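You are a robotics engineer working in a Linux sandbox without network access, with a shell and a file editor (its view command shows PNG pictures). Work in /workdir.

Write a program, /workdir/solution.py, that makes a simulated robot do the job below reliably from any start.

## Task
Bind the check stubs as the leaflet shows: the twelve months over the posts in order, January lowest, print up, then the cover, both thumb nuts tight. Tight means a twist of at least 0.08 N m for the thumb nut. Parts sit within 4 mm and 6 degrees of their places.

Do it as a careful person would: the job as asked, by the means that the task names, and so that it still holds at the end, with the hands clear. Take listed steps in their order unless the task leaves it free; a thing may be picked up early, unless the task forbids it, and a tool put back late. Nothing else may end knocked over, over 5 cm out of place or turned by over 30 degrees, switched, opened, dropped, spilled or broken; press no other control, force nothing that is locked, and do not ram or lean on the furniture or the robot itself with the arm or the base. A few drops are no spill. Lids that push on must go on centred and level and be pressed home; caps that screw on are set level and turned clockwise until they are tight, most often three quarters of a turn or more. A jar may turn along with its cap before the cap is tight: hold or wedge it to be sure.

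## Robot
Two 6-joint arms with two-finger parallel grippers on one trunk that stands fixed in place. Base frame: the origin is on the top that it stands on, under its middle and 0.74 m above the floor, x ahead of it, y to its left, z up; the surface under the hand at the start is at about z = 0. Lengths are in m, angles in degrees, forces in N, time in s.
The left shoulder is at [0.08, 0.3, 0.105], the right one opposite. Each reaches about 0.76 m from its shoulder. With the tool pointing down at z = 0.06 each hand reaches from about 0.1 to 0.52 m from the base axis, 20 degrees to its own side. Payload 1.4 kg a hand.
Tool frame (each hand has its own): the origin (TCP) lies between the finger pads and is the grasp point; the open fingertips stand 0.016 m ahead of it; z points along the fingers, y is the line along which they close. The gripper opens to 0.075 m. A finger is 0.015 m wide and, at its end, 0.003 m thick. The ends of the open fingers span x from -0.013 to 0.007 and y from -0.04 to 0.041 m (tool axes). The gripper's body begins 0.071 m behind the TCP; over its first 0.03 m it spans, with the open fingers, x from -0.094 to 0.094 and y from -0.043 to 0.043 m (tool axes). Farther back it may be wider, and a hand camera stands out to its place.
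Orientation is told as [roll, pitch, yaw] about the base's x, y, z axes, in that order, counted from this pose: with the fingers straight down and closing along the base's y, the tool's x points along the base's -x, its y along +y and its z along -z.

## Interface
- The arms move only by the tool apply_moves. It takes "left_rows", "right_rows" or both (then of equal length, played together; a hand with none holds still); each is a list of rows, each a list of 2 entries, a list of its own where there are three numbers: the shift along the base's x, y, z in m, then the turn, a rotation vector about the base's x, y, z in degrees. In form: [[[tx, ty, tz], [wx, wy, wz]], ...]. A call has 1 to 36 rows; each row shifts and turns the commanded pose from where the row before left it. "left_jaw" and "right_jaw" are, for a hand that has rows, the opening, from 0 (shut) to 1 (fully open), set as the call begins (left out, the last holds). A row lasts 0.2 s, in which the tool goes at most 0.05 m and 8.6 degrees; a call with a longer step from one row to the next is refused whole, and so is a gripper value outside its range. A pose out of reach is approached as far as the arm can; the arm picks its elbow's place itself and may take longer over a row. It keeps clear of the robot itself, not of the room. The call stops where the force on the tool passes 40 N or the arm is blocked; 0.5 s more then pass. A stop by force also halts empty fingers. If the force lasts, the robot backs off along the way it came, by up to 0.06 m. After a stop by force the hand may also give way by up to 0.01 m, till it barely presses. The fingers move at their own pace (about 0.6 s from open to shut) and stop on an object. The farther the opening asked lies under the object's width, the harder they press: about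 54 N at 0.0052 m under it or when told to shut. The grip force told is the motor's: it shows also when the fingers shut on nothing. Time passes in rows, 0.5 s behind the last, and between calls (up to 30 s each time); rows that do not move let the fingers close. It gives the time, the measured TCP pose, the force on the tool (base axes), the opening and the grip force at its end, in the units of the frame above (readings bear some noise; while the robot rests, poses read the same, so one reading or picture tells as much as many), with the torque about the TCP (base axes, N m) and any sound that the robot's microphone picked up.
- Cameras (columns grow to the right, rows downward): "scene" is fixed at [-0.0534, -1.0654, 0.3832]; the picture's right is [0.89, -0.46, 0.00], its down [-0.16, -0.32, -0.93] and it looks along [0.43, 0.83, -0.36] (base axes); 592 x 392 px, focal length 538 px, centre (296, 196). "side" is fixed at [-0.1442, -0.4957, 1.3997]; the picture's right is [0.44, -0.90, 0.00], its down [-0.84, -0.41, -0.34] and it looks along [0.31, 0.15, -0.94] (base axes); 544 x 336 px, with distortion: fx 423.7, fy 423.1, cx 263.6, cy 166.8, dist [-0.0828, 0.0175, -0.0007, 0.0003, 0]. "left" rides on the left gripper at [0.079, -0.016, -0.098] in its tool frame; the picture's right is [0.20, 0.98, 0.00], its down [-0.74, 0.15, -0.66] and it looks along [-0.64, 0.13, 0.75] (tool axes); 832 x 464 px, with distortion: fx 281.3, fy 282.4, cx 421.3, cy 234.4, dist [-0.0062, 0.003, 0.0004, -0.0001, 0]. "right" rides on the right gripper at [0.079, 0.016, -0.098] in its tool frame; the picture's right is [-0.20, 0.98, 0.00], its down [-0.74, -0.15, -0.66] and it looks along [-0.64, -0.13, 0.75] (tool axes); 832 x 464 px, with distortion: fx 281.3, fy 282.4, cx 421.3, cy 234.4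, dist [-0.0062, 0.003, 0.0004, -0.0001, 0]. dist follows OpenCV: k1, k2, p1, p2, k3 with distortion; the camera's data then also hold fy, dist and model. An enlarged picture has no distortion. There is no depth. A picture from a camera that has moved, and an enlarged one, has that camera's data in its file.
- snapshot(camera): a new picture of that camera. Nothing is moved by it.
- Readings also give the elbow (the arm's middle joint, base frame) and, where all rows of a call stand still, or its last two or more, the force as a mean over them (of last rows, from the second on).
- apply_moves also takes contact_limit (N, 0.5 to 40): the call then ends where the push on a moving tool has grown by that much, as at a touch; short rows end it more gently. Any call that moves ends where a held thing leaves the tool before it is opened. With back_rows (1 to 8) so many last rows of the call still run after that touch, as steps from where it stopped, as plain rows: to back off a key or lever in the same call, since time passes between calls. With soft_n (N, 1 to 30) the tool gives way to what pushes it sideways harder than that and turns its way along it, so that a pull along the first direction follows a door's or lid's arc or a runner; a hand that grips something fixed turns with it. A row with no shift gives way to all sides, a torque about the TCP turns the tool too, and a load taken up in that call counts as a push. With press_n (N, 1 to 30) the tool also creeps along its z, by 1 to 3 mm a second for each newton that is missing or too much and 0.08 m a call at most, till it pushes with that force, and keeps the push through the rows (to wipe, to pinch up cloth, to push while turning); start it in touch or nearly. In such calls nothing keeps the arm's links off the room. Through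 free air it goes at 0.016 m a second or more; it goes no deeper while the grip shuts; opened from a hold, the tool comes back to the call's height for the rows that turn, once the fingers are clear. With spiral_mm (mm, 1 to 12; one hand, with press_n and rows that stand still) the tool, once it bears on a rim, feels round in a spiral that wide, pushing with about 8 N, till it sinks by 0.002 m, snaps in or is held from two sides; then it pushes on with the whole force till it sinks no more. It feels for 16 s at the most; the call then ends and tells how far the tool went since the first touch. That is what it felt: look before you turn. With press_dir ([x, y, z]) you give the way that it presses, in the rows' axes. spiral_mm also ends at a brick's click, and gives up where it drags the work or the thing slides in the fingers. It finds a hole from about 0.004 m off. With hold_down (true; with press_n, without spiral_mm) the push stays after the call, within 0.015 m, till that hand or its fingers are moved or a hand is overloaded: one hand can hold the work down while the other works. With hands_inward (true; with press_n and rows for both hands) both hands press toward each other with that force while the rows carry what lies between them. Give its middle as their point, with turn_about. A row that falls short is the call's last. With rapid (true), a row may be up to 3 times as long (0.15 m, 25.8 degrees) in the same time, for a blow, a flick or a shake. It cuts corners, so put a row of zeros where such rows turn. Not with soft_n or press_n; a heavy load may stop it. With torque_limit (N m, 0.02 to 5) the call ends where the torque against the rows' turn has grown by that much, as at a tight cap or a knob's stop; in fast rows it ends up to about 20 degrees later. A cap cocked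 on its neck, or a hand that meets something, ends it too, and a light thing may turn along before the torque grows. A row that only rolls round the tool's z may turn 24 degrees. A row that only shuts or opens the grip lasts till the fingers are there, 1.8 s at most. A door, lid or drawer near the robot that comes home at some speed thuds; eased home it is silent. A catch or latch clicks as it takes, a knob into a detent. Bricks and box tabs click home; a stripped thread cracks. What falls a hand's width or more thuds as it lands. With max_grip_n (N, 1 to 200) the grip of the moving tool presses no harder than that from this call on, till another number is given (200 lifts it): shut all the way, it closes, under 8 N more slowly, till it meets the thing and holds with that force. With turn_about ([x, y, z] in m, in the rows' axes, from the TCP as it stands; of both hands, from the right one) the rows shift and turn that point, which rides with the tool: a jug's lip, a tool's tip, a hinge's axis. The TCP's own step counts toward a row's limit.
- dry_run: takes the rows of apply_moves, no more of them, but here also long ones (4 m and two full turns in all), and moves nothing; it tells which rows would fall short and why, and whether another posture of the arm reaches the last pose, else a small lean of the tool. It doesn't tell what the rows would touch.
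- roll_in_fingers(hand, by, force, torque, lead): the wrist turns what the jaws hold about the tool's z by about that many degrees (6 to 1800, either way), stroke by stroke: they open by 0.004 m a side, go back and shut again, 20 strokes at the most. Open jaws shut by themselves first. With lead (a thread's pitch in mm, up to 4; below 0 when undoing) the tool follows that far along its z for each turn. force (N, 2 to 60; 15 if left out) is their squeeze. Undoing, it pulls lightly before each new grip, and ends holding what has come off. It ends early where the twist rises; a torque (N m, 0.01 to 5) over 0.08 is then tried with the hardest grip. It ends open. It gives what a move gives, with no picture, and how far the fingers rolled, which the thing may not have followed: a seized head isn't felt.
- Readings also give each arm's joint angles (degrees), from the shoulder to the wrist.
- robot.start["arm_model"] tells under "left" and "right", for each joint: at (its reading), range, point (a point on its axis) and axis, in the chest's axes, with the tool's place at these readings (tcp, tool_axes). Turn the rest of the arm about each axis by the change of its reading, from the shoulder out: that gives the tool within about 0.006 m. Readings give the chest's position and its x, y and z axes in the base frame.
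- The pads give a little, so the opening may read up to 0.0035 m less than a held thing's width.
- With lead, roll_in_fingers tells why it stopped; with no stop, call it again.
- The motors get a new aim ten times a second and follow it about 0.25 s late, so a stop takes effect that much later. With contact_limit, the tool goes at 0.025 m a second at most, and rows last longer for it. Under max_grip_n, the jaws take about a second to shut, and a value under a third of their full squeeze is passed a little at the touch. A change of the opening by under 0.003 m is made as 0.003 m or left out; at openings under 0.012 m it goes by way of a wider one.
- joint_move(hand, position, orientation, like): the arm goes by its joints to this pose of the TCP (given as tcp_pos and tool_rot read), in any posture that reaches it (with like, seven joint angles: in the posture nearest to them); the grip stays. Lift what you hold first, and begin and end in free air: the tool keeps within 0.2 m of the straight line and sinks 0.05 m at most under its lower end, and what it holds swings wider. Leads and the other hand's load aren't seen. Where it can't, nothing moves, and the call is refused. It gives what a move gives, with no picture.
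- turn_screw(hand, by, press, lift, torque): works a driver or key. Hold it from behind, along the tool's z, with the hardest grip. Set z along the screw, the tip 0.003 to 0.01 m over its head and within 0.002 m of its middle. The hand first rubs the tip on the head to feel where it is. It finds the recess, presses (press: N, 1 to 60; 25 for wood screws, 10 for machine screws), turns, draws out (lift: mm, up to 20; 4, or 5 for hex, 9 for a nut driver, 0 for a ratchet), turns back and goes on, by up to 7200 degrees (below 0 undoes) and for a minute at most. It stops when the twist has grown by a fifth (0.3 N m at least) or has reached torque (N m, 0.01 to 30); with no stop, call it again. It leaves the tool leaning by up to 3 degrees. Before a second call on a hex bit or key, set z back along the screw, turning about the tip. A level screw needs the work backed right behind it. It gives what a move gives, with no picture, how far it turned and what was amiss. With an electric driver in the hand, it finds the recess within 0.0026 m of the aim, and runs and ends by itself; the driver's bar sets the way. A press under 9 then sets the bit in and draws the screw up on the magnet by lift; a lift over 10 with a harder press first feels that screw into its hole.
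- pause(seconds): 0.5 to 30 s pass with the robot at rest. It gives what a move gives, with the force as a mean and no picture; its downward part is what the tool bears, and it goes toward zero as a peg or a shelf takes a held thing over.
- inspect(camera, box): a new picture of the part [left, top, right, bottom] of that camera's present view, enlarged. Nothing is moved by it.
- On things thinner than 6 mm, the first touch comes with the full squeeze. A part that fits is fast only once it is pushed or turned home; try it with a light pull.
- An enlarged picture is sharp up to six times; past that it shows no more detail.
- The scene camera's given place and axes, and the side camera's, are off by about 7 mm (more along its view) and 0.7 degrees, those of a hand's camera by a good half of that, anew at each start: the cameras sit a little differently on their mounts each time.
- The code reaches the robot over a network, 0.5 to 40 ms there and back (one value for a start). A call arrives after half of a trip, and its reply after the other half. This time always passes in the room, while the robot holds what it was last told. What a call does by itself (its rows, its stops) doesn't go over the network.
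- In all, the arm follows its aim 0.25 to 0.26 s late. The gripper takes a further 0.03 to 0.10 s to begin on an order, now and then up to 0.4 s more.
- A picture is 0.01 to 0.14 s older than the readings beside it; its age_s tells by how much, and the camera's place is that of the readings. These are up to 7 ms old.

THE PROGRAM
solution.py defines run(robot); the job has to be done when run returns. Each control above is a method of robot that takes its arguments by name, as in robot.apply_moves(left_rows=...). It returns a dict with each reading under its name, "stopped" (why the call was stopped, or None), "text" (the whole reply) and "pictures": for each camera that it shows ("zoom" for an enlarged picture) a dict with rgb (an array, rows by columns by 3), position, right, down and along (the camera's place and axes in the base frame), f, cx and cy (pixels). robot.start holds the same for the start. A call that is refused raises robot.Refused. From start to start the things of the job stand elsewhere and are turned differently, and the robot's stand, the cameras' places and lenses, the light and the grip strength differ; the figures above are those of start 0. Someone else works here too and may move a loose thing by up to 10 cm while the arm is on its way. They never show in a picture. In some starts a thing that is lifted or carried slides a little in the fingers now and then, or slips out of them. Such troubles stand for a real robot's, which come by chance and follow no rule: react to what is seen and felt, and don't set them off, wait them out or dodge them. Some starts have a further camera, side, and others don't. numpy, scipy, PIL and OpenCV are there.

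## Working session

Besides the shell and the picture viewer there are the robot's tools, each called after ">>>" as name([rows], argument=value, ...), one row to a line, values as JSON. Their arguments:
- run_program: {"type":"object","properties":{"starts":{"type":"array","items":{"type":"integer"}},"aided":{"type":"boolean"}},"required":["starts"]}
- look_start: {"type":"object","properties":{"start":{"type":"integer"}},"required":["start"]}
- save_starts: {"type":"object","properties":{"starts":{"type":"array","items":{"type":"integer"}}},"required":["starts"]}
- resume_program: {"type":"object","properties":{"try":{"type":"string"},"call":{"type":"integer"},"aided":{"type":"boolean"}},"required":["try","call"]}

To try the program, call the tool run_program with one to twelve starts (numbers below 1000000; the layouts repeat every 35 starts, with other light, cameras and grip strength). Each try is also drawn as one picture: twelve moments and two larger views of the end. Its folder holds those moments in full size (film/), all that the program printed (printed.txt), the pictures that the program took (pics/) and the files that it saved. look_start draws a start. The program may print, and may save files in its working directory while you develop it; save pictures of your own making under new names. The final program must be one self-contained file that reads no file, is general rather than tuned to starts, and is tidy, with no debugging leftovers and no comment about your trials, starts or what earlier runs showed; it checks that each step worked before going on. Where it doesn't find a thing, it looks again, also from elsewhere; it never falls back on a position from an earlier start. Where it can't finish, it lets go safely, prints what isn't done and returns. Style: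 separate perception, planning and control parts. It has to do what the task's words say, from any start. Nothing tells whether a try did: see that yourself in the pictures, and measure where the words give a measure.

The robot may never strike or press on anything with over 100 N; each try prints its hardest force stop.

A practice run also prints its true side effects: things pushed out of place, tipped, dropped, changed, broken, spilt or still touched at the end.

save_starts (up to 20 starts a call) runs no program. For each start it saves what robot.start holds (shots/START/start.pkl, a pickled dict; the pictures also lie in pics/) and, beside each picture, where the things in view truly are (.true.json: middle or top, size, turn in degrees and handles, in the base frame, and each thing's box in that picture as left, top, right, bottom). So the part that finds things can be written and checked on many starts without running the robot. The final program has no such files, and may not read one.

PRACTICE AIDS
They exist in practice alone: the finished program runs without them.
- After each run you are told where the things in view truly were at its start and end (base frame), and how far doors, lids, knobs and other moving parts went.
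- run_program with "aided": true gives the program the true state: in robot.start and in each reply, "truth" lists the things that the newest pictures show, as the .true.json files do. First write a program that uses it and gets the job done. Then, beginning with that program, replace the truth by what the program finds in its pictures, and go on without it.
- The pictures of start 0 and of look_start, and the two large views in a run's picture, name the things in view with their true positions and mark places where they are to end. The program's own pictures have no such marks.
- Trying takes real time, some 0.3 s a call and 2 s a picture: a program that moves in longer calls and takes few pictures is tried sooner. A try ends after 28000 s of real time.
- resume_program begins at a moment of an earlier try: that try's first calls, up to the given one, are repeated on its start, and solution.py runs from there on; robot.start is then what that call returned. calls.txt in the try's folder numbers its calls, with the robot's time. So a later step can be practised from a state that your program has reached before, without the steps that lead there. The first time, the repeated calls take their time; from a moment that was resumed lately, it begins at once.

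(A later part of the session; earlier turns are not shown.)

```bash
cd /workdir; cat src/32_edges.py src/33_plan_view.py src/34_leaves.py src/35_file.py src/36_print.py src/38_fingers.py
```

```text
@dataclass
class Outline:
    """Points on a model's edges, the directions across and along them, and how the light changes outward.

    A shade of 1 means lighter outward, -1 darker outward, 0 either.
    """
    points: np.ndarray
    outward: np.ndarray
    along: np.ndarray
    shade: np.ndarray

    def __getitem__(self, chosen):
        return Outline(*(part[chosen] for part in vars(self).values()))


def joined(outlines):
    return Outline(*(np.concatenate(parts) for parts in zip(*(vars(outline).values() for outline in outlines))))


def straight_edge(start, end, outward, shade=0, spacing=2 * MM):
    start, end = np.asarray(start, float), np.asarray(end, float)
    count = max(2, int(norm(end - start) / spacing))
    along = (end - start) / norm(end - start)
    return Outline(np.linspace(start, end, count), np.tile(outward, (count, 1)), np.tile(along, (count, 1)),
                   np.full(count, shade))


def rectangle_edge(size, middle=(0.0, 0.0, 0.0), shade=0, corner=2.5 * MM):
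    edges = []
    for out, half_out, run, half_run in ((X, size[0] / 2, Y, size[1] / 2), (Y, size[1] / 2, X, size[0] / 2)):
        for side in (-1, 1):
            foot, half = np.asarray(middle) + side * half_out * out, run * (half_run - corner)
            edges.append(straight_edge(foot - half, foot + half, side * out, shade))
    return joined(edges)


def circle_edge(middle, radius, shade=0, count=20):
    angle = np.arange(count) * 2 * math.pi / count
    radial = np.column_stack([np.cos(angle), np.sin(angle), np.zeros(count)])
    return Outline(middle + radius * radial, radial, np.cross(Z, radial), np.full(count, shade))


def slab_edges(view, frame, top, thickness):
    """The edges of a slab's top, and those of its foot that stand clear of them in the picture."""
    foot = Outline(top.points - Z * thickness, top.outward, top.along, top.shade)
    pixels, normals = edge_normals(view, top, frame)
    clear = ((view.project(carry(frame, foot.points)) - pixels) * normals).sum(1)
    return joined([top[(clear < 0.7) | (clear > 2.5)], foot[clear > 2.5][::2]])


def edge_normals(view, outline, frame):
    """Pixels of an outline and its outward normals in the picture."""
    pixels = view.project(carry(frame, outline.points))
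    run = view.project(carry(frame, outline.points + 0.1 * MM * outline.along)) - pixels
    out = view.project(carry(frame, outline.points + 0.1 * MM * outline.outward)) - pixels
    normals = run[:, ::-1] * [1, -1] / (np.linalg.norm(run, axis=1, keepdims=True) + 1e-12)
    return pixels, normals * np.sign((normals * out).sum(1))[:, None]


def edge_slopes(view, points, normals, frame):
    """How far each edge moves along its normal, in pixels, with a nudge of the frame."""
    x, y, z = carry(frame, points).T
    nx, ny = (normals * view.focal).T
    shift = np.column_stack([nx / z, ny / z, -(nx * x + ny * y) / z ** 2]) @ frame[:3, :3]
    return np.hstack([shift, np.cross(points, shift)])


def peak_near(values, index):
    """For each row, the place of the peak at or next to the sample `index`, in fractions of a sample."""
    rows = np.arange(len(values))
    index = index - 1 + np.argmax([values[rows, index + k] for k in (-1, 0, 1)], axis=0)
    before, at, after = (values[rows, index + k] for k in (-1, 0, 1))
    return index + np.clip(0.5 * (before - after) / np.minimum(before - 2 * at + after, -1e-9), -1, 1)


def row_slopes(colours):
    return ndimage.gaussian_filter1d(colours, 1.3, axis=1, order=1, mode="nearest")


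class Profiles:
    """The picture along short lines across an outline, with the steps of colour that lie on them."""

    def __init__(self, view, outline, frame, reach):
        pixels, normals = edge_normals(view, outline, frame)
        seen = view.shows(pixels + normals) & view.shows(pixels - normals) & (carry(frame, outline.points)[:, 2] > 0.02)
        self.count = int(seen.sum())
        if not self.count:
            return
        self.pitch = max(0.5, reach / 40)
        self.offsets = np.arange(-int(reach / self.pitch) - 4, int(reach / self.pitch) + 5) * self.pitch
        self.slopes = edge_slopes(view, outline.points[seen], normals[seen], frame)
        lines = pixels[seen, None] + normals[seen, None] * self.offsets[None, :, None]
        run = normals[seen, None, ::-1] * [1, -1]
        self.colours = sum(view.sample(lines + run * k) for k in (-1.0, 0.0, 1.0)) / 3
        rise = row_slopes(np.log(self.colours + 25))
        steep = np.linalg.norm(rise, axis=2)
        is_step = (steep == ndimage.maximum_filter1d(steep, 3, axis=1)) & (steep > 0.02) & view.shows(lines)
        is_step &= rise.sum(2) * outline.shade[seen, None] >= 0
        is_step[:, :3] = is_step[:, -3:] = False
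        self.strength = is_step * steep / (steep + 0.05)

    def consensus(self, covariance, miss):
        """The nudge that puts most of the outline on steps; the prior is centred on the nudge `miss`."""
        centre = self.slopes @ miss
        spread = np.sqrt(((self.slopes @ covariance) * self.slopes).sum(1) + 1)
        chance = self.strength ** 2 * np.exp(-0.5 * ((self.offsets - centre[:, None]) / spread[:, None]) ** 2) + 1e-12
        drawn = np.random.default_rng(0).choice(chance.size, (500, 7), p=(chance / chance.sum()).ravel())
        rows, columns = np.unravel_index(drawn, chance.shape)
        stiffness = np.linalg.inv(covariance)
        slopes = np.swapaxes(self.slopes[rows], 1, 2)
        pull = slopes @ (self.offsets[columns] - centre[rows])[..., None]
        steps = np.linalg.solve(slopes @ self.slopes[rows] + self.pitch ** 2 * stiffness, pull)[..., 0]
        steps = np.vstack([steps, np.zeros(6), -miss])
        around = np.array([np.roll(self.strength, -k, axis=1) * math.exp(-k * k / 5) for k in range(-3, 4)])
        worth, target = around.max(0), self.offsets + (around.argmax(0) - 3) * self.pitch - centre[:, None]
        lines = np.arange(self.count)
        for keep in (40, 20, 8, 1):
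            places = np.round(((steps + miss) @ self.slopes.T - self.offsets[0]) / self.pitch)
            places = np.clip(places, 0, len(self.offsets) - 1).astype(int)
            score = worth[lines, places].sum(1) - 0.5 * ((steps @ stiffness) * steps).sum(1)
            places = places[np.argsort(-score)[:keep]]
            weighted = self.slopes.T * worth[lines, places][:, None]
            pull = weighted @ target[lines, places][..., None]
            steps = np.linalg.solve(weighted @ self.slopes + self.pitch ** 2 * stiffness, pull)[..., 0]
        return steps[0] + miss

    def nearest(self):
        """Which lines have a step, and its offset, measured in linear light."""
        score = self.strength * np.exp(-0.5 * (self.offsets / 1.5) ** 2)
        steep = np.linalg.norm(row_slopes(self.colours ** GAMMA), axis=2)
        places = peak_near(steep, np.maximum(score.argmax(1), 3))
        return score.max(1) > 0, self.offsets[0] + self.pitch * places


@dataclass
class Fit:
    """A pose in the camera's frame, its information matrix, and the share and number of edges that agree."""
    frame: np.ndarray
    information: np.ndarray = field(default_factory=lambda: np.zeros((6, 6)))
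    support: float = 0.0
    count: int = 0


def covariance_of(shift, turn):
    return np.diag(np.r_[np.broadcast_to(shift, 3), np.broadcast_to(turn, 3)] ** 2.0)


def fit_outline(view, outline_at, expected, covariance):
    """Fits a model to the picture's edges. `outline_at` gives the model's outline for a pose."""
    frame = expected
    outline = outline_at(frame)
    slopes = edge_slopes(view, outline.points, edge_normals(view, outline, frame)[1], frame)
    reach = min(2.5 * np.sqrt(np.percentile(((slopes @ covariance) * slopes).sum(1), 80)), 60.0)
    while reach > 1.5:
        profiles = Profiles(view, outline_at(frame), frame, reach + 1)
        if profiles.count < 8:
            return Fit(expected)
        frame = nudge(frame, profiles.consensus(covariance, difference(frame, expected)))
        reach *= 0.35
    stiffness = np.linalg.inv(covariance) / 9
    for tolerance in (1.5, 0.9, 0.6):
        profiles = Profiles(view, outline_at(frame), frame, 2.5)
        if profiles.count < 8:
            return Fit(expected)
        found, offsets = profiles.nearest()
        step, hold = np.zeros(6), stiffness @ difference(frame, expected)
        for _ in range(4):
            misses = offsets - profiles.slopes @ step
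            weighted = profiles.slopes.T * found / (1 + (misses / tolerance) ** 2) ** 2 / 0.8 ** 2
            information = weighted @ profiles.slopes
            step = np.linalg.solve(information + stiffness, weighted @ offsets + hold)
        frame = nudge(frame, step)
    agree = int((found & (np.abs(misses) < 0.8)).sum())
    return Fit(frame, information, agree / profiles.count, agree)
class PlanView:
    """A picture laid out on a level plane over the work area, as seen from straight above."""
    SIZE = np.array([0.76, 1.56])

    def __init__(self, view, camera, height, step=1 * MM):
        self.frame, self.step = pose((0.28, 0.0, height)), step
        self.rgb, self.shown = view.face(inverse(camera) @ self.frame, self.SIZE, step)
        rows, columns = np.ogrid[:self.shown.shape[0], :self.shown.shape[1]]
        column, row = self.pixel(camera[:3, 3])
        self.shown &= np.hypot(columns - column, rows - row) * step < 2.2 * (camera[2, 3] - height)

    def place(self, pixels):
        flat = ((np.asarray(pixels, float) + 0.5) * self.step - self.SIZE / 2) * [1, -1]
        return np.concatenate([flat, np.zeros(flat.shape[:-1] + (1,))], -1) + self.frame[:3, 3]

    def pixel(self, points):
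        flat = (np.asarray(points) - self.frame[:3, 3])[..., :2] * [1, -1]
        return (flat + self.SIZE / 2) / self.step - 0.5

    def paint(self, mask, corners, value):
        cv2.fillConvexPoly(mask, cv2.convexHull(np.round(self.pixel(corners)).astype(np.int32)), value)

    def edge_field(self):
        """Edges as complex numbers: strength times twice the direction across them."""
        light = cv2.GaussianBlur(np.log(self.rgb + 25), (0, 0), 0.7)
        rise = cv2.Sobel(light, cv2.CV_32F, 1, 0) / 8 - 1j * cv2.Sobel(light, cv2.CV_32F, 0, 1) / 8
        doubled = (rise * rise).sum(2)
        steep = np.sqrt(np.abs(doubled)) + 1e-9
        return doubled / steep / (steep + 0.04)


def blend(plans, fields):
    """The mean of a field over the plans that show each place."""
    weights = [cv2.erode(plan.shown.astype(np.uint8), np.ones((5, 5))) for plan in plans]
    return sum(part * weight for part, weight in zip(fields, weights)) / (sum(weights) + np.float32(0.3))


def search_outline(looks, height, outline, yaws):
    """The level poses at that height where the outline lies best on the edges that the pictures show."""
    plans = [PlanView(view, camera, height, 2 * MM) for view, camera in looks]
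    edges = blend(plans, [plan.edge_field() for plan in plans])
    parts = [np.pad(cv2.GaussianBlur(part.astype(np.float32), (0, 0), 1.0), 200) for part in (edges.real, edges.imag)]
    rows, columns = edges.shape
    best, best_yaw = np.zeros(edges.shape, np.float32), np.zeros(edges.shape)
    for yaw in yaws:
        turn, score = rotation(Z * yaw), np.zeros(edges.shape, np.float32)
        for point, outward in zip(outline.points @ turn.T / plans[0].step, outline.outward @ turn.T):
            top, left, across = 200 - round(point[1]), 200 + round(point[0]), complex(*outward[:2]) ** 2
            for part, weight in zip(parts, (across.real, across.imag)):
                score += weight * part[top:top + rows, left:left + columns]
        best_yaw[score > best], best = yaw, np.maximum(score, best)
    return [flat_pose(*plans[0].place(peak), best_yaw[peak[1], peak[0]]) for peak in peaks_of(best, 15, 0.0)[:6]]


def peaks_of(values, apart, least):
    """Columns and rows of the local peaks, the highest first."""
    found = np.argwhere((values == cv2.dilate(values, np.ones((apart, apart)))) & (values > least))
    return found[np.argsort(-values[tuple(found.T)])][:, ::-1]
def leaf_outline(view, name, frame):
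    size = size_of(name)
    edges = [slab_edges(view, frame, rectangle_edge(size), size[2])]
    edges += [circle_edge(hole, HOLE_RADIUS, 1) for hole in HOLES]
    if name == COVER:
        edges.append(rectangle_edge(LABEL_SIZE, LABEL_MIDDLE, -1))
    return joined(edges)


def face_colour(view, frame):
    """The colour of the blank strip between a leaf's holes."""
    strip, shown = view.face(frame @ pose((0, 16 * MM, 0)), (52 * MM, 10 * MM), 2 * MM)
    return np.median(strip[shown], axis=0) if shown.sum() > 5 else None


def dark_spots(plan):
    """Round dark spots of a hole's size that have an even, brighter surround."""
    light = np.log(plan.rgb.mean(2) + 12)
    response = cv2.GaussianBlur(light, (0, 0), 5.0) - cv2.GaussianBlur(light, (0, 0), 2.2)
    spots = peaks_of(response * plan.shown, 7, 0.05)[:3000].astype(np.float32)
    if not len(spots):
        return spots
    angle = np.arange(16) * math.pi / 8
    ring = spots[:, None] + 7.0 * np.column_stack([np.cos(angle), np.sin(angle)]).astype(np.float32)
    smooth = cv2.GaussianBlur(light, (0, 0), 1.0)
    around = np.sort(cv2.remap(smooth, ring, None, cv2.INTER_LINEAR), axis=1)
    middle = cv2.remap(smooth, spots[:, None], None, cv2.INTER_LINEAR)[:, 0]
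    depth = around[:, 8] - middle
    return spots[(depth > 0.17) & (around[:, 1] - middle > 0.55 * depth) & (around[:, 14] - around[:, 8] < 0.5 * depth)]


def leaf_guesses(view, camera):
    """Poses, in the camera's frame, of leaves whose holes two dark spots could be."""
    plan = PlanView(view, camera, MAT_TOP + PAD_SIZE[2])
    span = HOLES[1, 0] - HOLES[0, 0]
    for left, right in itertools.permutations(plan.place(dark_spots(plan)), 2):
        apart = math.dist(left, right)
        if 0.8 * span < apart < 1.25 * span:
            middle = camera[:3, 3] + ((left + right) / 2 - camera[:3, 3]) * span / apart
            frame = flat_pose(*middle, math.atan2(right[1] - left[1], right[0] - left[0]))
            guess = inverse(camera) @ frame @ pose(-HOLES.mean(0))
            if looks_printed(view, guess):
                yield guess


def looks_printed(view, frame):
    """Whether the face is blank between the holes and has print below them."""
    face, shown = view.face(frame, (80 * MM, 44 * MM), 1 * MM)
    if shown.mean() < 0.7:
        return False
    light = np.log(face.mean(2) + 12)
    detail = light - cv2.GaussianBlur(light, (0, 0), 5.0)
    blank, printed = (light[2:13, 14:66] - cv2.blur(light[2:13, 14:66], (13, 11))).std(), detail[16:34, 14:66].std()
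    return blank < 0.1 and printed > 2 * blank and printed > 0.07


def bears_label(view, frame):
    """Whether the face is dark with a light label, as the cover's is."""
    label, shown = view.face(frame @ pose(LABEL_MIDDLE), np.multiply(LABEL_SIZE, 0.85), 2 * MM)
    colour = face_colour(view, frame)
    return colour is not None and shown.mean() > 0.6 and np.median(label[shown]) > 1.6 * colour.mean()
def cylinder_sides(frame, top, bottom, radius, spacing=2 * MM):
    """The two edges that an upright cylinder shows to the camera."""
    eye = inverse(frame)[:3, 3] - top
    aside = np.cross(Z, eye) / max(norm(eye[:2]), 1e-9)
    return joined([straight_edge(top + side * radius * aside, bottom + side * radius * aside, side * aside, 0, spacing)
                   for side in (-1, 1)])


def in_sight(outline, frame, low, high):
    """The part of an outline that the box between two corners does not cover."""
    eye = inverse(frame)[:3, 3]
    shares = (np.array([low, high])[:, None] - eye) / (outline.points - eye + 1e-12)
    return outline[shares.min(0).max(1) > np.minimum(shares.max(0).min(1), 1)]


def file_outline(view, filled, frame):
    """The base and the posts, as far as a stack of the height `filled` leaves them to be seen."""
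    edges = [slab_edges(view, frame, rectangle_edge(BASE_SIZE, corner=5 * MM), BASE_SIZE[2])]
    eye = inverse(frame)[:3, 3]
    for post in HOLES:
        tip, neck = post + Z * POST_HEIGHT, post + Z * (POST_HEIGHT - THREAD_LENGTH)
        if filled + 8 * MM < neck[2]:
            edges.append(cylinder_sides(frame, neck - Z * 2 * MM, post + Z * (filled + 3 * MM), POST_RADIUS, 3 * MM))
        edges.append(cylinder_sides(frame, tip - Z * 2 * MM, neck + Z * 2 * MM, THREAD_RADIUS, 1 * MM))
        if eye[2] > tip[2] and view.focal[0] * TIP_RADIUS / norm(eye - tip) > 2.5:
            edges.append(circle_edge(tip, TIP_RADIUS, 0, 16))
    if not filled:
        return joined(edges + [rectangle_edge(DASH_SIZE, dash, -1, 0.6 * MM) for dash in DASHES])
    reach = COVER_SIZE / 2 + 1 * MM
    return in_sight(joined(edges), frame, (-reach[0], -reach[1], 0.0), (reach[0], reach[1], filled + 1 * MM))


def nut_outline(frame):
    """The rim of the end that faces the camera, the two sides, and what shows of the other rim."""
    radius, height = NUT_SIZE[0] / 2, NUT_SIZE[2]
    eye = inverse(frame)[:3, 3]
    near, far = (0.0, -height) if eye[2] > -height / 2 else (-height, 0.0)
    edges = [circle_edge(Z * near, radius - 0.25 * MM, 0, 48)]
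    if norm(eye[:2]) > 0.15 * norm(eye):
        other = circle_edge(Z * far, radius - 0.25 * MM, 0, 48)
        edges.append(other[other.outward @ eye > 0.2 * norm(eye[:2])])
        edges.append(cylinder_sides(frame, -Z * 1.5 * MM, Z * (1.5 * MM - height), radius, 1 * MM))
    return joined(edges)


def brass_spots(looks, taken):
    """Places of yellow spots of a nut's size, the clearest first; the bodies in `taken` are left out."""
    plans = [PlanView(view, camera, MAT_TOP + 0.7 * NUT_SIZE[2], 2 * MM) for view, camera in looks]
    scores = []
    for plan in plans:
        red, green, blue = np.moveaxis(plan.rgb, 2, 0)
        yellow = (np.minimum(red, green) - blue) / (green + 30)
        ring = np.zeros((21, 21), np.uint8)
        cv2.circle(ring, (10, 10), 9, 1)
        around = cv2.filter2D(np.square(np.maximum(yellow, 0)), -1, ring / ring.sum()) ** 0.5
        scores.append(cv2.GaussianBlur(yellow, (0, 0), 2.0) - np.nan_to_num(around))
    score = blend(plans, scores).astype(np.float32)
    for corners in taken:
        plans[0].paint(score, corners, 0)
    return [(float(score[peak[1], peak[0]]), plans[0].place(peak)) for peak in peaks_of(score, 13, 0.06)[:6]]
# Widths of the bold capitals on the pads, in thousandths of the type size.
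LETTER_WIDTHS = {"E": 667, "F": 611, "G": 778, "I": 278, "J": 556, "L": 611, "M": 833, "O": 778,
                 "P": 667, "S": 667, "T": 611, "V": 667, "Y": 667}
KERNING = {"AY": -92, "LY": -92, "RY": -37, "TO": -18}
PRINT_STEP = 0.5 * MM
PRINT_BAND = (96 * MM, 19 * MM)
PRINT_MIDDLE = (0.0, -2 * MM, 0.0)
QUARTER_HUES = (208.0, 102.0, 50.0, 352.0)


@functools.cache
def word_picture(word):
    """The word as it is printed: centred, as large as fits, ink = 1."""
    widths = [LETTER_WIDTHS.get(letter, 722) for letter in word]
    steps = [width + KERNING.get(word[i:i + 2], 0) for i, width in enumerate(widths)]
    scale = 8 * min(0.090 / sum(steps), 0.0235 / 1000) / PRINT_STEP
    shape = [8 * round(length / PRINT_STEP) for length in PRINT_BAND]
    sheet = np.zeros(shape[::-1], np.float32)
    left, height = (shape[0] - scale * sum(steps)) / 2, round(700 * scale)
    for letter, width, step in zip(word, widths, steps):
        glyph = np.zeros((160, 160), np.uint8)
        cv2.putText(glyph, letter, (20, 130), cv2.FONT_HERSHEY_SIMPLEX, 4, 255, 20)
        x, y, w, h = cv2.boundingRect(glyph)
        bearing = 15 if letter in "AJTVY" else 55
        glyph = cv2.resize(glyph[y:y + h, x:x + w], (round((width - 2 * bearing) * scale), height))
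        top, start = (shape[1] - height) // 2, round(left + bearing * scale)
        sheet[top:top + height, start:start + glyph.shape[1]] += glyph / 255
        left += step * scale
    small = cv2.resize(np.minimum(sheet, 1), None, fx=1 / 8, fy=1 / 8, interpolation=cv2.INTER_AREA)
    return cv2.GaussianBlur(small, (0, 0), 1.2)


def month_scores(view, frame):
    """How well the print and the colour of a pad agree with each month."""
    band, shown = view.face(frame @ pose(PRINT_MIDDLE), np.add(PRINT_BAND, 2 * MM), PRINT_STEP)
    colour = face_colour(view, frame)
    if shown.mean() < 0.8 or colour is None:
        return np.zeros(len(MONTHS))
    light = cv2.GaussianBlur(band.mean(2), (0, 0), 0.8)
    paper = cv2.blur(cv2.dilate(light, np.ones((19, 19))), (19, 19))
    ink = np.where(shown, 1 - light / (paper + 1), 0).astype(np.float32)
    scores = np.array([cv2.matchTemplate(ink, word_picture(month), cv2.TM_CCOEFF_NORMED).max() for month in MONTHS])
    hue = cv2.cvtColor(colour.reshape(1, 1, 3) / 255, cv2.COLOR_RGB2HSV)[0, 0, 0]
    off_colour = np.abs(wrap((np.repeat(QUARTER_HUES, 3) - hue) * DEG)) > 45 * DEG
    return scores - 0.2 * off_colour


def read_leaf(view, frame):
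    """The name of the leaf that has this pose in the picture; None if it cannot be told."""
    if bears_label(view, frame):
        return COVER
    scores = month_scores(view, frame)
    second, best = np.sort(scores)[-2:]
    return MONTHS[scores.argmax()] if best > 0.68 and best > second + 0.04 else None
# A finger's corners: along the tool's x, outward from its gripping face, along the tool's z.
FINGER_TIP = np.array([[5.0, 0.0, 16.0], [-5.2, 0.0, 16.0], [5.6, 2.8, 17.1]]) * MM
FINGER_FRONT = np.array([[5.6, 2.8, 17.1], [5.8, 7.7, -11.4], [6.0, 20.3, -42.0]]) * MM
FINGER_BACK = np.array([[-5.2, 0.0, 16.0], [-17.7, 0.0, 2.4], [-51.7, 2.3, -35.0]]) * MM
FINGER_ROOT = np.array([[6.0, 27.0, -61.0], [6.0, 0.0, -61.0], [-60.0, 0.0, -46.0], [-7.0, 32.0, -46.0]]) * MM
FULL_OPENING = 75 * MM


def finger_points(corners, side, opening):
    return (corners + Y * opening / 2) * [1, side, 1]


def camera_mount(hand):
    """Where a hand's camera is meant to be, in the tool's frame."""
    side = 1 if hand == "right" else -1
    axes = np.array([[-0.2031 * side, -0.7384, -0.6430], [0.9792, -0.1533 * side, -0.1332 * side], [0, -0.6567, 0.7542]])
    return pose((0.0784, 0.0163 * side, -0.098), Rotation.from_matrix(axes).as_matrix())


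def finger_outline(opening):
    edges = []
    for side in (-1, 1):
        for corners, outward in ((FINGER_FRONT, Y * side), (FINGER_BACK, -X), (FINGER_TIP[:2], Z), (FINGER_TIP[::2], Z)):
            points = finger_points(corners, side, opening)
            for start, end in zip(points, points[1:]):
                edges.append(straight_edge(0.85 * start + 0.15 * end, 0.15 * start + 0.85 * end, outward, 1))
    return joined(edges)


def hide_gripper(view, tool, opening):
    """Marks the pixels that the gripper covers; `tool` is its pose in the camera's frame."""
    view.hide(carry(tool, box_corners((-60 * MM, -55 * MM, -85 * MM), (6 * MM, 55 * MM, -59 * MM))))
    for side in (-1, 1):
        knuckle = np.array([FINGER_FRONT[1], FINGER_FRONT[1] * [1, 0, 1], FINGER_BACK[1]])
        for piece in (np.vstack([FINGER_TIP, knuckle]), np.vstack([knuckle, FINGER_ROOT])):
            view.hide(carry(tool, finger_points(piece, side, opening)))


def fit_fingers(view, tool, opening):
    """The tool's pose in the camera's frame, from a picture with the fingers dark on a lighter ground."""
    outline = finger_outline(opening)
    light = cv2.GaussianBlur(np.log(view.rgb.mean(2) + 20), (0, 0), 1.0)
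    shifts = np.stack(np.meshgrid(*[np.arange(-48.0, 49.0, 1.5)] * 2), -1).reshape(-1, 1, 2)
    guesses = []
    for depth in np.arange(-20, 21, 2.5) * MM:
        frame = pose(Z * depth) @ tool
        pixels, normals = edge_normals(view, outline, frame)
        rise = view.sample(pixels + shifts + 2 * normals, light) - view.sample(pixels + shifts - 2 * normals, light)
        score = np.clip(rise, -0.1, 0.4).mean(1)
        shift = shifts[score.argmax(), 0] / view.focal * frame[2, 3]
        guesses.append((score.max(), pose(np.r_[shift, 0.0]) @ frame))
    rough = max(guesses, key=lambda guess: guess[0])[1]
    return fit_outline(view, lambda _: outline, rough, covariance_of(2 * MM, 0.2 * DEG))
```

```bash
cd /workdir; cat src/40_belief.py src/42_scene.py src/50_space.py src/60_arm.py; echo ------; cat dev/lib.py dev/layouts.py dev/t22.py solution.py
```

```text
def adjoint(frame):
    """Turns a nudge of a frame's parent into the nudge that the frame gets from it."""
    back = inverse(frame)
    matrix = np.zeros((6, 6))
    matrix[:3, :3] = matrix[3:, 3:] = back[:3, :3]
    matrix[:3, 3:] = skew(back[:3, 3]) @ back[:3, :3]
    return matrix


class Belief:
    """An extended Kalman filter over the arms' errors, the cameras' mounts and the poses of things."""
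    ARM_SIZE = len(ArmModel.SPREAD) + 6
    NOISE_FLOOR = np.diag(np.r_[np.full(3, 0.1 * MM), np.full(3, 0.05 * DEG)] ** 2)

    def __init__(self, models):
        self.models = models
        self.things = {}
        self.slots = {hand: np.arange(self.ARM_SIZE) + k * self.ARM_SIZE for k, hand in enumerate(models)}
        spread = np.r_[ArmModel.SPREAD, np.array([3.0, 3.0, 6.0]) * MM, np.full(3, 0.4 * DEG)]
        self.covariance = np.diag(np.tile(spread, len(models)) ** 2)

    def place(self, name, frame, spread):
        """Begins afresh with a thing: it is at `frame`, give or take `spread` in its own axes."""
        if name not in self.slots:
            self.slots[name] = len(self.covariance) + np.arange(6)
            self.covariance = np.pad(self.covariance, (0, 6))
        self.things[name] = frame
        self.covariance[self.slots[name]] = 0
        self.covariance[:, self.slots[name]] = 0
        self.loosen(name, spread)

    def forget(self, name):
        self.things.pop(name, None)

    def loosen(self, name, spread):
        self.covariance[self.slots[name], self.slots[name]] += np.square(spread)

    def spread(self, name):
        return np.sqrt(self.covariance[self.slots[name], self.slots[name]])

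    def moved(self, hand, path):
        """An arm has gone along a path of joint readings: its backlash shifts and its drift is drawn anew."""
        model, steps = self.models[hand], np.diff(path, axis=0)
        for step in steps[:, 0]:
            model.slack = float(np.clip(model.slack + step / (0.1 * DEG), -1, 1))
        kept = np.exp(-np.minimum(np.abs(steps).sum(0), 2 * DEG) / (15 * DEG) - norm(path[-1] - path[0]) / (50 * DEG))
        slots = self.slots[hand][ArmModel.DRIFT]
        model.errors[ArmModel.DRIFT] *= kept
        self.covariance[slots] *= kept[:, None]
        self.covariance[:, slots] *= kept
        self.covariance[slots, slots] += (1 - kept ** 2) * ArmModel.DRIFT_SPREAD ** 2

    def prediction(self, hand, q, name):
        """A thing's pose in a hand camera's frame, and how it is nudged by the state."""
        camera, camera_slopes = self.models[hand].camera_slopes(q)
        frame = inverse(camera) @ self.things[name]
        slopes = np.zeros((6, len(self.covariance)))
        slopes[:, self.slots[hand]] = -adjoint(frame) @ camera_slopes
        slopes[:, self.slots[name]] = np.eye(6)
        return frame, slopes

    def expect(self, hand, q, name):
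        """A thing's pose in a hand camera's frame, and the covariance of that."""
        frame, slopes = self.prediction(hand, q, name)
        return frame, slopes @ self.covariance @ slopes.T + self.NOISE_FLOOR

    def surprise(self, hand, q, name, fit):
        """The squared Mahalanobis distance of a fit from what was expected."""
        frame, covariance = self.expect(hand, q, name)
        miss = difference(frame, fit.frame)
        return float(miss @ np.linalg.solve(np.eye(6) + fit.information @ covariance, fit.information @ miss))

    def see(self, hand, q, name, fit):
        frame, slopes = self.prediction(hand, q, name)
        self.update(slopes, difference(frame, fit.frame), fit.information)

    def see_fingers(self, hand, fit):
        tool = inverse(self.models[hand].mount)
        slopes = np.zeros((6, len(self.covariance)))
        slopes[:, self.slots[hand][-6:]] = -adjoint(tool)
        self.update(slopes, difference(tool, fit.frame), fit.information)

    def know(self, name, frame, information):
        """Takes in what is known of a thing's pose from elsewhere than a picture."""
        slopes = np.zeros((6, len(self.covariance)))
        slopes[:, self.slots[name]] = np.eye(6)
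        self.update(slopes, difference(self.things[name], frame), information)

    def update(self, slopes, miss, information):
        shared = self.covariance @ slopes.T
        gain = shared @ np.linalg.solve(np.eye(6) + information @ (slopes @ shared + self.NOISE_FLOOR), information)
        step = gain @ miss
        self.covariance -= gain @ shared.T
        self.covariance = (self.covariance + self.covariance.T) / 2
        for hand, model in self.models.items():
            model.errors += step[self.slots[hand][:-6]]
            model.mount = nudge(model.mount, step[self.slots[hand][-6:]])
        for name, frame in self.things.items():
            self.things[name] = nudge(frame, step[self.slots[name]])
@dataclass
class Look:
    """A hand camera's picture with the posture of its arm."""
    hand: str
    q: np.ndarray
    view: View


class Scene:
    """What is known of the table: the parts' poses, the stack, the surroundings."""
    LYING = np.r_[0.05, 0.05, 3 * MM, 3 * DEG, 3 * DEG, 20 * DEG]
    ANYHOW = np.r_[0.05, 0.05, 20 * MM, 20 * DEG, 20 * DEG, 20 * DEG]
    GUESSED = covariance_of(np.array([2.0, 2.0, 5.0]) * MM, np.array([5.0, 4.0, 2.0]) * DEG)

    def __init__(self, belief):
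        self.belief = belief
        self.things = belief.things
        self.stack = []
        self.mat = None
        self.cloths = []

    def camera(self, look):
        model = self.belief.models[look.hand]
        return model.forward(look.q) @ model.mount

    def fit(self, view, name, frame, covariance):
        def outline_at(guess):
            if name == FILE:
                return file_outline(view, stack_height(self.stack), guess)
            return nut_outline(guess) if name in NUTS else leaf_outline(view, name, guess)

        return fit_outline(view, outline_at, frame, covariance)

    def take(self, look, name, fit):
        """Takes in a fit; a thing that is new, or not where it was, begins afresh."""
        if name not in self.things or self.belief.surprise(look.hand, look.q, name, fit) > 60:
            frame = self.camera(look) @ fit.frame
            if name in self.things or self.mat is not None:
                self.belief.place(name, frame, self.ANYHOW)
            else:
                self.belief.place(name, flat_pose(*frame[:2, 3], MAT_TOP + 9 * MM, yaw_of(frame)), self.LYING)
        self.belief.see(look.hand, look.q, name, fit)

    def discover(self, look, skip=()):
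        """Finds leaves by their holes and their print; tells which."""
        found = {}
        for guess in leaf_guesses(look.view, self.camera(look)):
            fit = self.fit(look.view, COVER if bears_label(look.view, guess) else MONTHS[0], guess, self.GUESSED)
            name = read_leaf(look.view, fit.frame) if fit.support > 0.8 and fit.count > 90 else None
            if name and name not in (*skip, *self.stack) and fit.count > found.get(name, Fit(guess)).count:
                found[name] = fit
        for name in sorted(found, key=lambda name: name not in self.things):
            self.take(look, name, found[name])
        return set(found)

    def follow(self, look, name, least=0.8):
        """Looks for a thing where it is expected; tells whether it is there."""
        frame, covariance = self.belief.expect(look.hand, look.q, name)
        fit = self.fit(look.view, name, frame, 4 * covariance)
        there = fit.support > least and fit.count > 40 and self.belief.surprise(look.hand, look.q, name, fit) < 30
        if there:
            self.belief.see(look.hand, look.q, name, fit)
        return there
# ================================================================ planning

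# Spheres (x, y, z, radius) that cover the hand, in the tool's frame; a finger's y counts from its gripping face.
FINGER_SPHERES = np.array([(x, out, z, radius) for z, out, radius, row in (
    (14.8, 1.4, 1.5, (-4.5, 0, 4.3)), (10, 1.9, 2.0, (-9, -3, 3.8)), (4, 2.4, 2.6, (-14, -6, 3.2)),
    (-4, 3.2, 3.5, (-20, -10, 2.5)), (-14, 4.4, 4.8, (-28, -13, 1.5)), (-26, 7, 8, (-38, -20, -2)),
    (-42, 11, 13, (-52, -28, -6)), (-60, 14, 16, (-80, -48, -10))) for x in row]) * MM
BODY_SPHERES = np.array([(x, y, -77, 20) for x in (-14, -47, -80) for y in (-28, 0, 28)]
                        + [(-44, 0, z, 36) for z in (-110, -140, -170)]) * MM
CAMERA_SPHERES = np.array([(86, 17, -106, 21), (55, 12, -112, 13), (27, 7, -119, 13), (0, 3, -124, 13)]) * MM
LEAF_SPHERES = np.array([(x, y, -5, 8) for x in np.linspace(-48, 48, 9) for y in np.linspace(-21, 21, 4)]) * MM
# Spheres along the links: how far along the chain from the shoulder, and the radius.
LINK_SPHERES = np.array([(along, 40 * MM) for along in np.arange(0.4, 1.9, 0.2)]
                        + [(along, 45 * MM) for along in (2.0, 2.5, 3.0)])


def carry_spheres(frame, spheres):
    return np.column_stack([carry(frame, spheres[:, :3]), spheres[:, 3]])


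def hand_spheres(hand, opening):
    finger = FINGER_SPHERES + [0, opening / 2, 0, 0]
    return np.vstack([finger, finger * [1, -1, 1, 1], BODY_SPHERES,
                      CAMERA_SPHERES * [1, 1 if hand == "right" else -1, 1, 1]])


def arm_spheres(model, q, carried):
    """Centres (for each posture) and radii of the links' spheres and of those that the tool carries."""
    chain, tool = model.skeleton(np.atleast_2d(q))
    shares = np.maximum(0, 1 - np.abs(LINK_SPHERES[:, :1] - np.arange(4)))
    held = carried[:, :3] @ np.swapaxes(tool[:, :3, :3], 1, 2) + tool[:, None, :3, 3]
    return np.concatenate([shares @ chain, held], 1), np.r_[LINK_SPHERES[:, 1], carried[:, 3]]


@dataclass
class Box:
    """An obstacle: a box in a frame, grown by a rounding."""
    frame: np.ndarray
    low: tuple
    high: tuple
    rounding: float = 0.0

    def distance(self, points):
        local = carry(inverse(self.frame), points)
        beyond = np.maximum(self.low - local, local - self.high)
        return np.linalg.norm(np.maximum(beyond, 0), axis=-1) + np.minimum(beyond.max(-1), 0) - self.rounding

    def corners(self):
        return carry(self.frame, box_corners(np.subtract(self.low, self.rounding), np.add(self.high, self.rounding)))


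def clearance(boxes, centres, radii, enough=50 * MM):
    """For each set of spheres, the least gap to the boxes, counted up to `enough`."""
    gaps = np.full(centres.shape[:-1], enough)
    lows, highs = centres - radii[:, None] - enough, centres + radii[:, None] + enough
    for box in boxes:
        corners = box.corners()
        near = ((lows < corners.max(0)) & (highs > corners.min(0))).all(-1)
        if near.any():
            gaps[near] = np.minimum(gaps[near], box.distance(centres[near]) - np.broadcast_to(radii, near.shape)[near])
    return gaps.min(-1)


class Router:
    """Finds ways for one arm, with what it carries, between obstacles."""
    JOINT_MARGIN = 2 * DEG
    TRAVEL_GAP = 22 * MM
    WEIGHTS = np.array([1.0, 1.0, 0.8, 0.5, 0.45, 0.35])

    def __init__(self, model, boxes, carried):
        self.model, self.boxes, self.carried = model, boxes, carried

    def gaps(self, postures):
        return clearance(self.boxes, *arm_spheres(self.model, postures, self.carried), 1.5 * self.TRAVEL_GAP)

    def length(self, step):
        return np.linalg.norm(step * self.WEIGHTS, axis=-1)

    def route(self, start, goal):
        """Postures that lead from start to goal, or None. The gap may narrow towards the ends to theirs."""
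        ends = np.array([start, goal])
        end_gaps = self.gaps(ends) - 2 * MM

        def free(a, b):
            postures = np.linspace(a, b, 2 + int(self.length(b - a) / (1.2 * DEG)))
            away = self.length(postures[:, None] - ends)
            needed = np.minimum((end_gaps + np.maximum(away - 2 * DEG, 0) * 1.0 * MM / DEG).min(1), self.TRAVEL_GAP)
            return all((self.gaps(postures[part]) >= needed[part]).all() for part in (np.s_[::6], np.s_[:]))

        if free(start, goal):
            return [goal]
        random = np.random.default_rng(1)
        path = self.search(start, goal, free, random)
        return None if path is None else self.shorten(path, free, random)[1:]

    def search(self, start, goal, free, random):
        """Grows a tree from either end until the two meet."""
        low, high = self.model.linkage.limits.T + [[self.JOINT_MARGIN + 1 * DEG], [-self.JOINT_MARGIN - 1 * DEG]]
        trees = [[[start]], [[goal]]]
        for attempt in range(600):
            own, other = trees[attempt % 2], trees[1 - attempt % 2]
            spread = min(8 + 0.4 * attempt, 40) * DEG / np.sqrt(self.WEIGHTS)
            aim = np.clip(start + random.random() * (goal - start) + random.normal(size=6) * spread, low, high)
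            branch = min(own, key=lambda branch: self.length(branch[-1] - aim))
            aim = branch[-1] + (aim - branch[-1]) * min(1, 25 * DEG / self.length(aim - branch[-1]))
            if self.model.linkage.margin(aim) < self.JOINT_MARGIN or not free(branch[-1], aim):
                continue
            own.append(branch + [aim])
            facing = min(other, key=lambda branch: self.length(branch[-1] - aim))
            if free(aim, facing[-1]):
                path = own[-1] + facing[::-1]
                return path if attempt % 2 == 0 else path[::-1]
        return None

    def shorten(self, path, free, random):
        for _ in range(25):
            if len(path) < 3:
                break
            first, second = np.sort(random.choice(len(path) - 1, 2, replace=False))
            a, b = (path[k] + random.random() * (path[k + 1] - path[k]) for k in (first, second))
            if free(a, b):
                path = path[:first + 1] + [a, b] + path[second + 1:]
        kept = [path[0]]
        for here, ahead in zip(path[1:], path[2:]):
            if not free(kept[-1], ahead):
                kept.append(here)
        return kept + [path[-1]]
# ================================================================ control

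ROW_SHIFT, ROW_TURN, ROWS_PER_CALL = 40 * MM, 7.5 * DEG, 36
STILL = [[0.0, 0.0, 0.0], [0.0, 0.0, 0.0]]


def rows_between(poses):
    shifts = np.diff(poses[:, :3, 3], axis=0)
    spins = rotation_vector(poses[1:, :3, :3] @ np.swapaxes(poses[:-1, :3, :3], 1, 2))
    return np.stack([shifts, spins / DEG], 1)


class Arm:
    """Moves one arm. Paths are arrays of joint readings; poses are true poses, as far as they are known."""

    def __init__(self, robot, hand, belief):
        self.robot, self.hand, self.belief = robot, hand, belief
        self.model = belief.models[hand]
        self.q = self.model.linkage.joints(read_pose(robot.start, hand))
        self.note(robot.start)

    def note(self, reply, passed=()):
        q = self.model.linkage.joints(read_pose(reply, self.hand))
        self.belief.moved(self.hand, np.array([self.q, *passed, q]))
        self.q, self.reply = q, reply
        self.opening = reply[self.hand + "_width"]

    @property
    def tool(self):
        return self.model.forward(self.q)

    @property
    def camera(self):
        return self.tool @ self.model.mount

    def paced(self, path, pace):
        """The path cut into rows, with a gentle beginning and end."""
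        fine = np.vstack([np.linspace(a, b, 12, endpoint=False) for a, b in zip(path, path[1:])] + [path[-1]])
        sizes = np.linalg.norm(rows_between(self.model.linkage.forward(fine)), axis=2) / [ROW_SHIFT, ROW_TURN / DEG]
        marks = np.r_[0, np.cumsum(np.maximum(sizes.max(1), np.abs(np.diff(fine, axis=0)).max(1) / (10 * DEG)))]
        for count in itertools.count(1):
            speeds = np.minimum(1, 0.4 * np.minimum(np.arange(count), np.arange(count)[::-1]) + 0.3)
            if pace * speeds.sum() >= marks[-1]:
                break
        wanted = np.r_[0, np.cumsum(speeds)] / speeds.sum() * marks[-1]
        return np.column_stack([np.interp(wanted, marks, joint) for joint in fine.T])

    def follow(self, path, pace=1.0, **limits):
        """Goes from where the arm is through the postures of the path; tells whether nothing stopped it."""
        path = self.paced(np.array([self.q, *path]), pace)
        rows = rows_between(self.model.linkage.forward(path)).tolist()
        for first in range(0, len(rows), ROWS_PER_CALL):
            reply = self.robot.apply_moves(**{self.hand + "_rows": rows[first:first + ROWS_PER_CALL]}, **limits)
            cut_short = reply["stopped"] or "out of reach" in reply["text"]
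            self.note(reply, () if cut_short else path[first + 1:first + ROWS_PER_CALL][:-3])
            if cut_short:
                return False
        return True

    def line(self, goal, pace=0.5, **limits):
        """Takes the tool straight to a pose."""
        path = self.model.joints(between(self.tool, goal))[1:]
        return not np.isnan(path).any() and self.follow(path, pace, **limits)

    def miss(self, goal):
        """How far the tool is from a pose; a turn counts by what it does at a leaf's holes."""
        step = difference(self.tool, goal)
        return norm(step[:3]) + norm(step[3:]) * 35 * MM

    def settle(self, goal, tolerance=0.8 * MM, attempts=5):
        """Corrects for friction and sag until the tool is at the pose."""
        for _ in range(attempts):
            if self.miss(goal) < tolerance:
                return True
            self.line(goal)
        return self.miss(goal) < tolerance

    def set_jaws(self, opening, force=200):
        order = {self.hand + "_rows": [STILL], self.hand + "_jaw": float(np.clip(opening / FULL_OPENING, 0, 1))}
        self.note(self.robot.apply_moves(**order, max_grip_n=force))
------
import glob,sys,pickle
for _f in sorted(glob.glob('/workdir/src/*.py')): exec(compile(open(_f).read(),_f,'exec'))
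np.set_printoptions(suppress=True,linewidth=170,precision=4)
def mont(ims,out='/workdir/dev/m.png',cols=2,size=None):
    size=size or ims[0].shape[1::-1]
    T=[cv2.resize(np.clip(i if i.ndim==3 else np.dstack([i]*3),0,255).astype(np.uint8),size,interpolation=cv2.INTER_AREA) for i in ims]
    while len(T)%cols: T.append(np.zeros_like(T[0]))
    cv2.imwrite(out,np.vstack([np.hstack(T[i:i+cols]) for i in range(0,len(T),cols)])[...,::-1])
import json,glob,pickle,os
import numpy as np
def truth(s):
    d={}
    for f in glob.glob(f'/workdir/shots/{s}/pics/*.true.json'):
        for t in json.load(open(f))['things']:
            k=t['name']
            if k=='thumb nut': k='nut %.3f'%t['centre'][0]+'%.3f'%t['centre'][1]
            d[k]=t
    return d
if __name__=='__main__':
  for s in range(35):
    d=truth(s)
    st=pickle.load(open(f'shots/{s}/start.pkl','rb'))
    f=d.get('stub file')
    c=d.get('stub file cover')
    print(s,len(d),list(st['pictures']),f and (f['centre'],f['size'],f['yaw'],f['foot_top_z']),c and (c['centre'],c['yaw'],c['size']),[d[k]['size'] for k in d if 'january' in k], st['pictures']['right']['f'], st['pictures']['right']['rgb'].shape, st['pictures']['scene']['position'])
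from lib import *
from layouts import truth
import time
def survey(s,verbose=True):
    L=pickle.load(open(f'/workdir/runs/010_start{s}/log.pkl','rb')); st=pickle.load(open(f'/workdir/shots/{s}/start.pkl','rb'))
    B=Belief({h:ArmModel(st,h) for h in('left','right')}); S=Scene(B); looks=[]; t=time.time()
    for h in B.models:
        ls=[Look(h,l['q'],View(l['pic'])) for l in L if l['cam']==h]; m=B.models[h]
        v=View(dict([l for l in L if l['cam']==h][0]['pic'],rgb=np.max([l.view.rgb for l in ls],0))); f=fit_fingers(v,inverse(m.mount),.075); B.see_fingers(h,f); txt='%s fingers %.2f:'%(h,f.support); q0=ls[0].q
        for l in ls:
            B.moved(h,np.array([q0,l.q])); q0=l.q; hide_gripper(l.view,inverse(m.mount),.075); txt+=' %d'%len(S.discover(l))
        looks+=ls
        if verbose: print(txt,end='  ')
    return S,looks
if __name__=='__main__':
  ims=[]
  for s in(0,3,5,15,21,12):
    t=time.time(); S,looks=survey(s); T=truth(s); print(s,'missing',set(LEAVES)-set(S.things),'%.1fs'%(time.time()-t))
    E=np.array([np.r_[(f[:3,3]-T[k]['centre']-[0,0,size_of(n)[2]/2])/MM,wrap(yaw_of(f)-T[k]['yaw']*DEG)/DEG,lean_of(f)/DEG-T[k]['tilt']] for n,f in S.things.items() for k in[n.lower()+' stub pad' if n!=COVER else 'stub file cover']]); print('   ',E.mean(0).round(1),E.std(0).round(1),np.abs(E).max(0).round(1))
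    lk=[(l.view,S.camera(l)) for l in looks]; t=time.time()
    c=search_outline(lk,.018,rectangle_edge(BASE_SIZE)[::4],np.arange(0,180,4)*DEG); print('    file',[(p[:2,3].round(3),round(yaw_of(p)/DEG)) for p in c[:2]],T['stub file']['centre'],T['stub file']['yaw'],'%.1fs'%(time.time()-t))
    sp=brass_spots(lk,[carry(f,box_corners(*bounds_of(n))) for n,f in S.things.items()]); print('    nuts',[(round(a,2),p[:2].round(3)) for a,p in sp[:4]],[t['centre'][:2] for k,t in T.items() if 'nut' in k])
    P=[PlanView(v,c,.006,2*MM) for v,c in lk]; ims.append(np.rot90(np.dstack([blend(P,[p.rgb[...,k] for p in P]) for k in range(3)])))
  mont(ims)
import sys; sys.path.insert(0,'/workdir/dev')
from lib import *
def run(robot):
    B=Belief({h:ArmModel(robot.start,h) for h in('left','right')}); A={h:Arm(robot,h,B) for h in B.models}; log=[]
    mir=lambda h,q: np.radians(q)*([1]*6 if h=='right' else [-1,1,1,1,-1,-1])
    PARK=[-25,-10,75,80,0,0]
    for h in A: A[h].follow([mir(h,[0,15,55,80,0,0]),mir(h,PARK)])
    for h in A:
        for q in ([0,-5,70,84,40,-110],[-15,-20,85,84,-40,110],[20,0,80,80,-25,70],[35,5,65,84,-40,110],[55,0,85,75,-30,100]):
            ok=A[h].follow([mir(h,q)]); r=robot.snapshot(camera=h)
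            if not ok: print(h,q,A[h].reply['text'][:300])
            log.append(dict(tag='survey',cam=h,pic=r['pictures'][h],read={k:v for k,v in A[h].reply.items() if k not in('pictures','truth')},truth=r.get('truth'),q=A[h].q))
        A[h].follow([mir(h,PARK)])
    pickle.dump(log,open('log.pkl','wb'))
```

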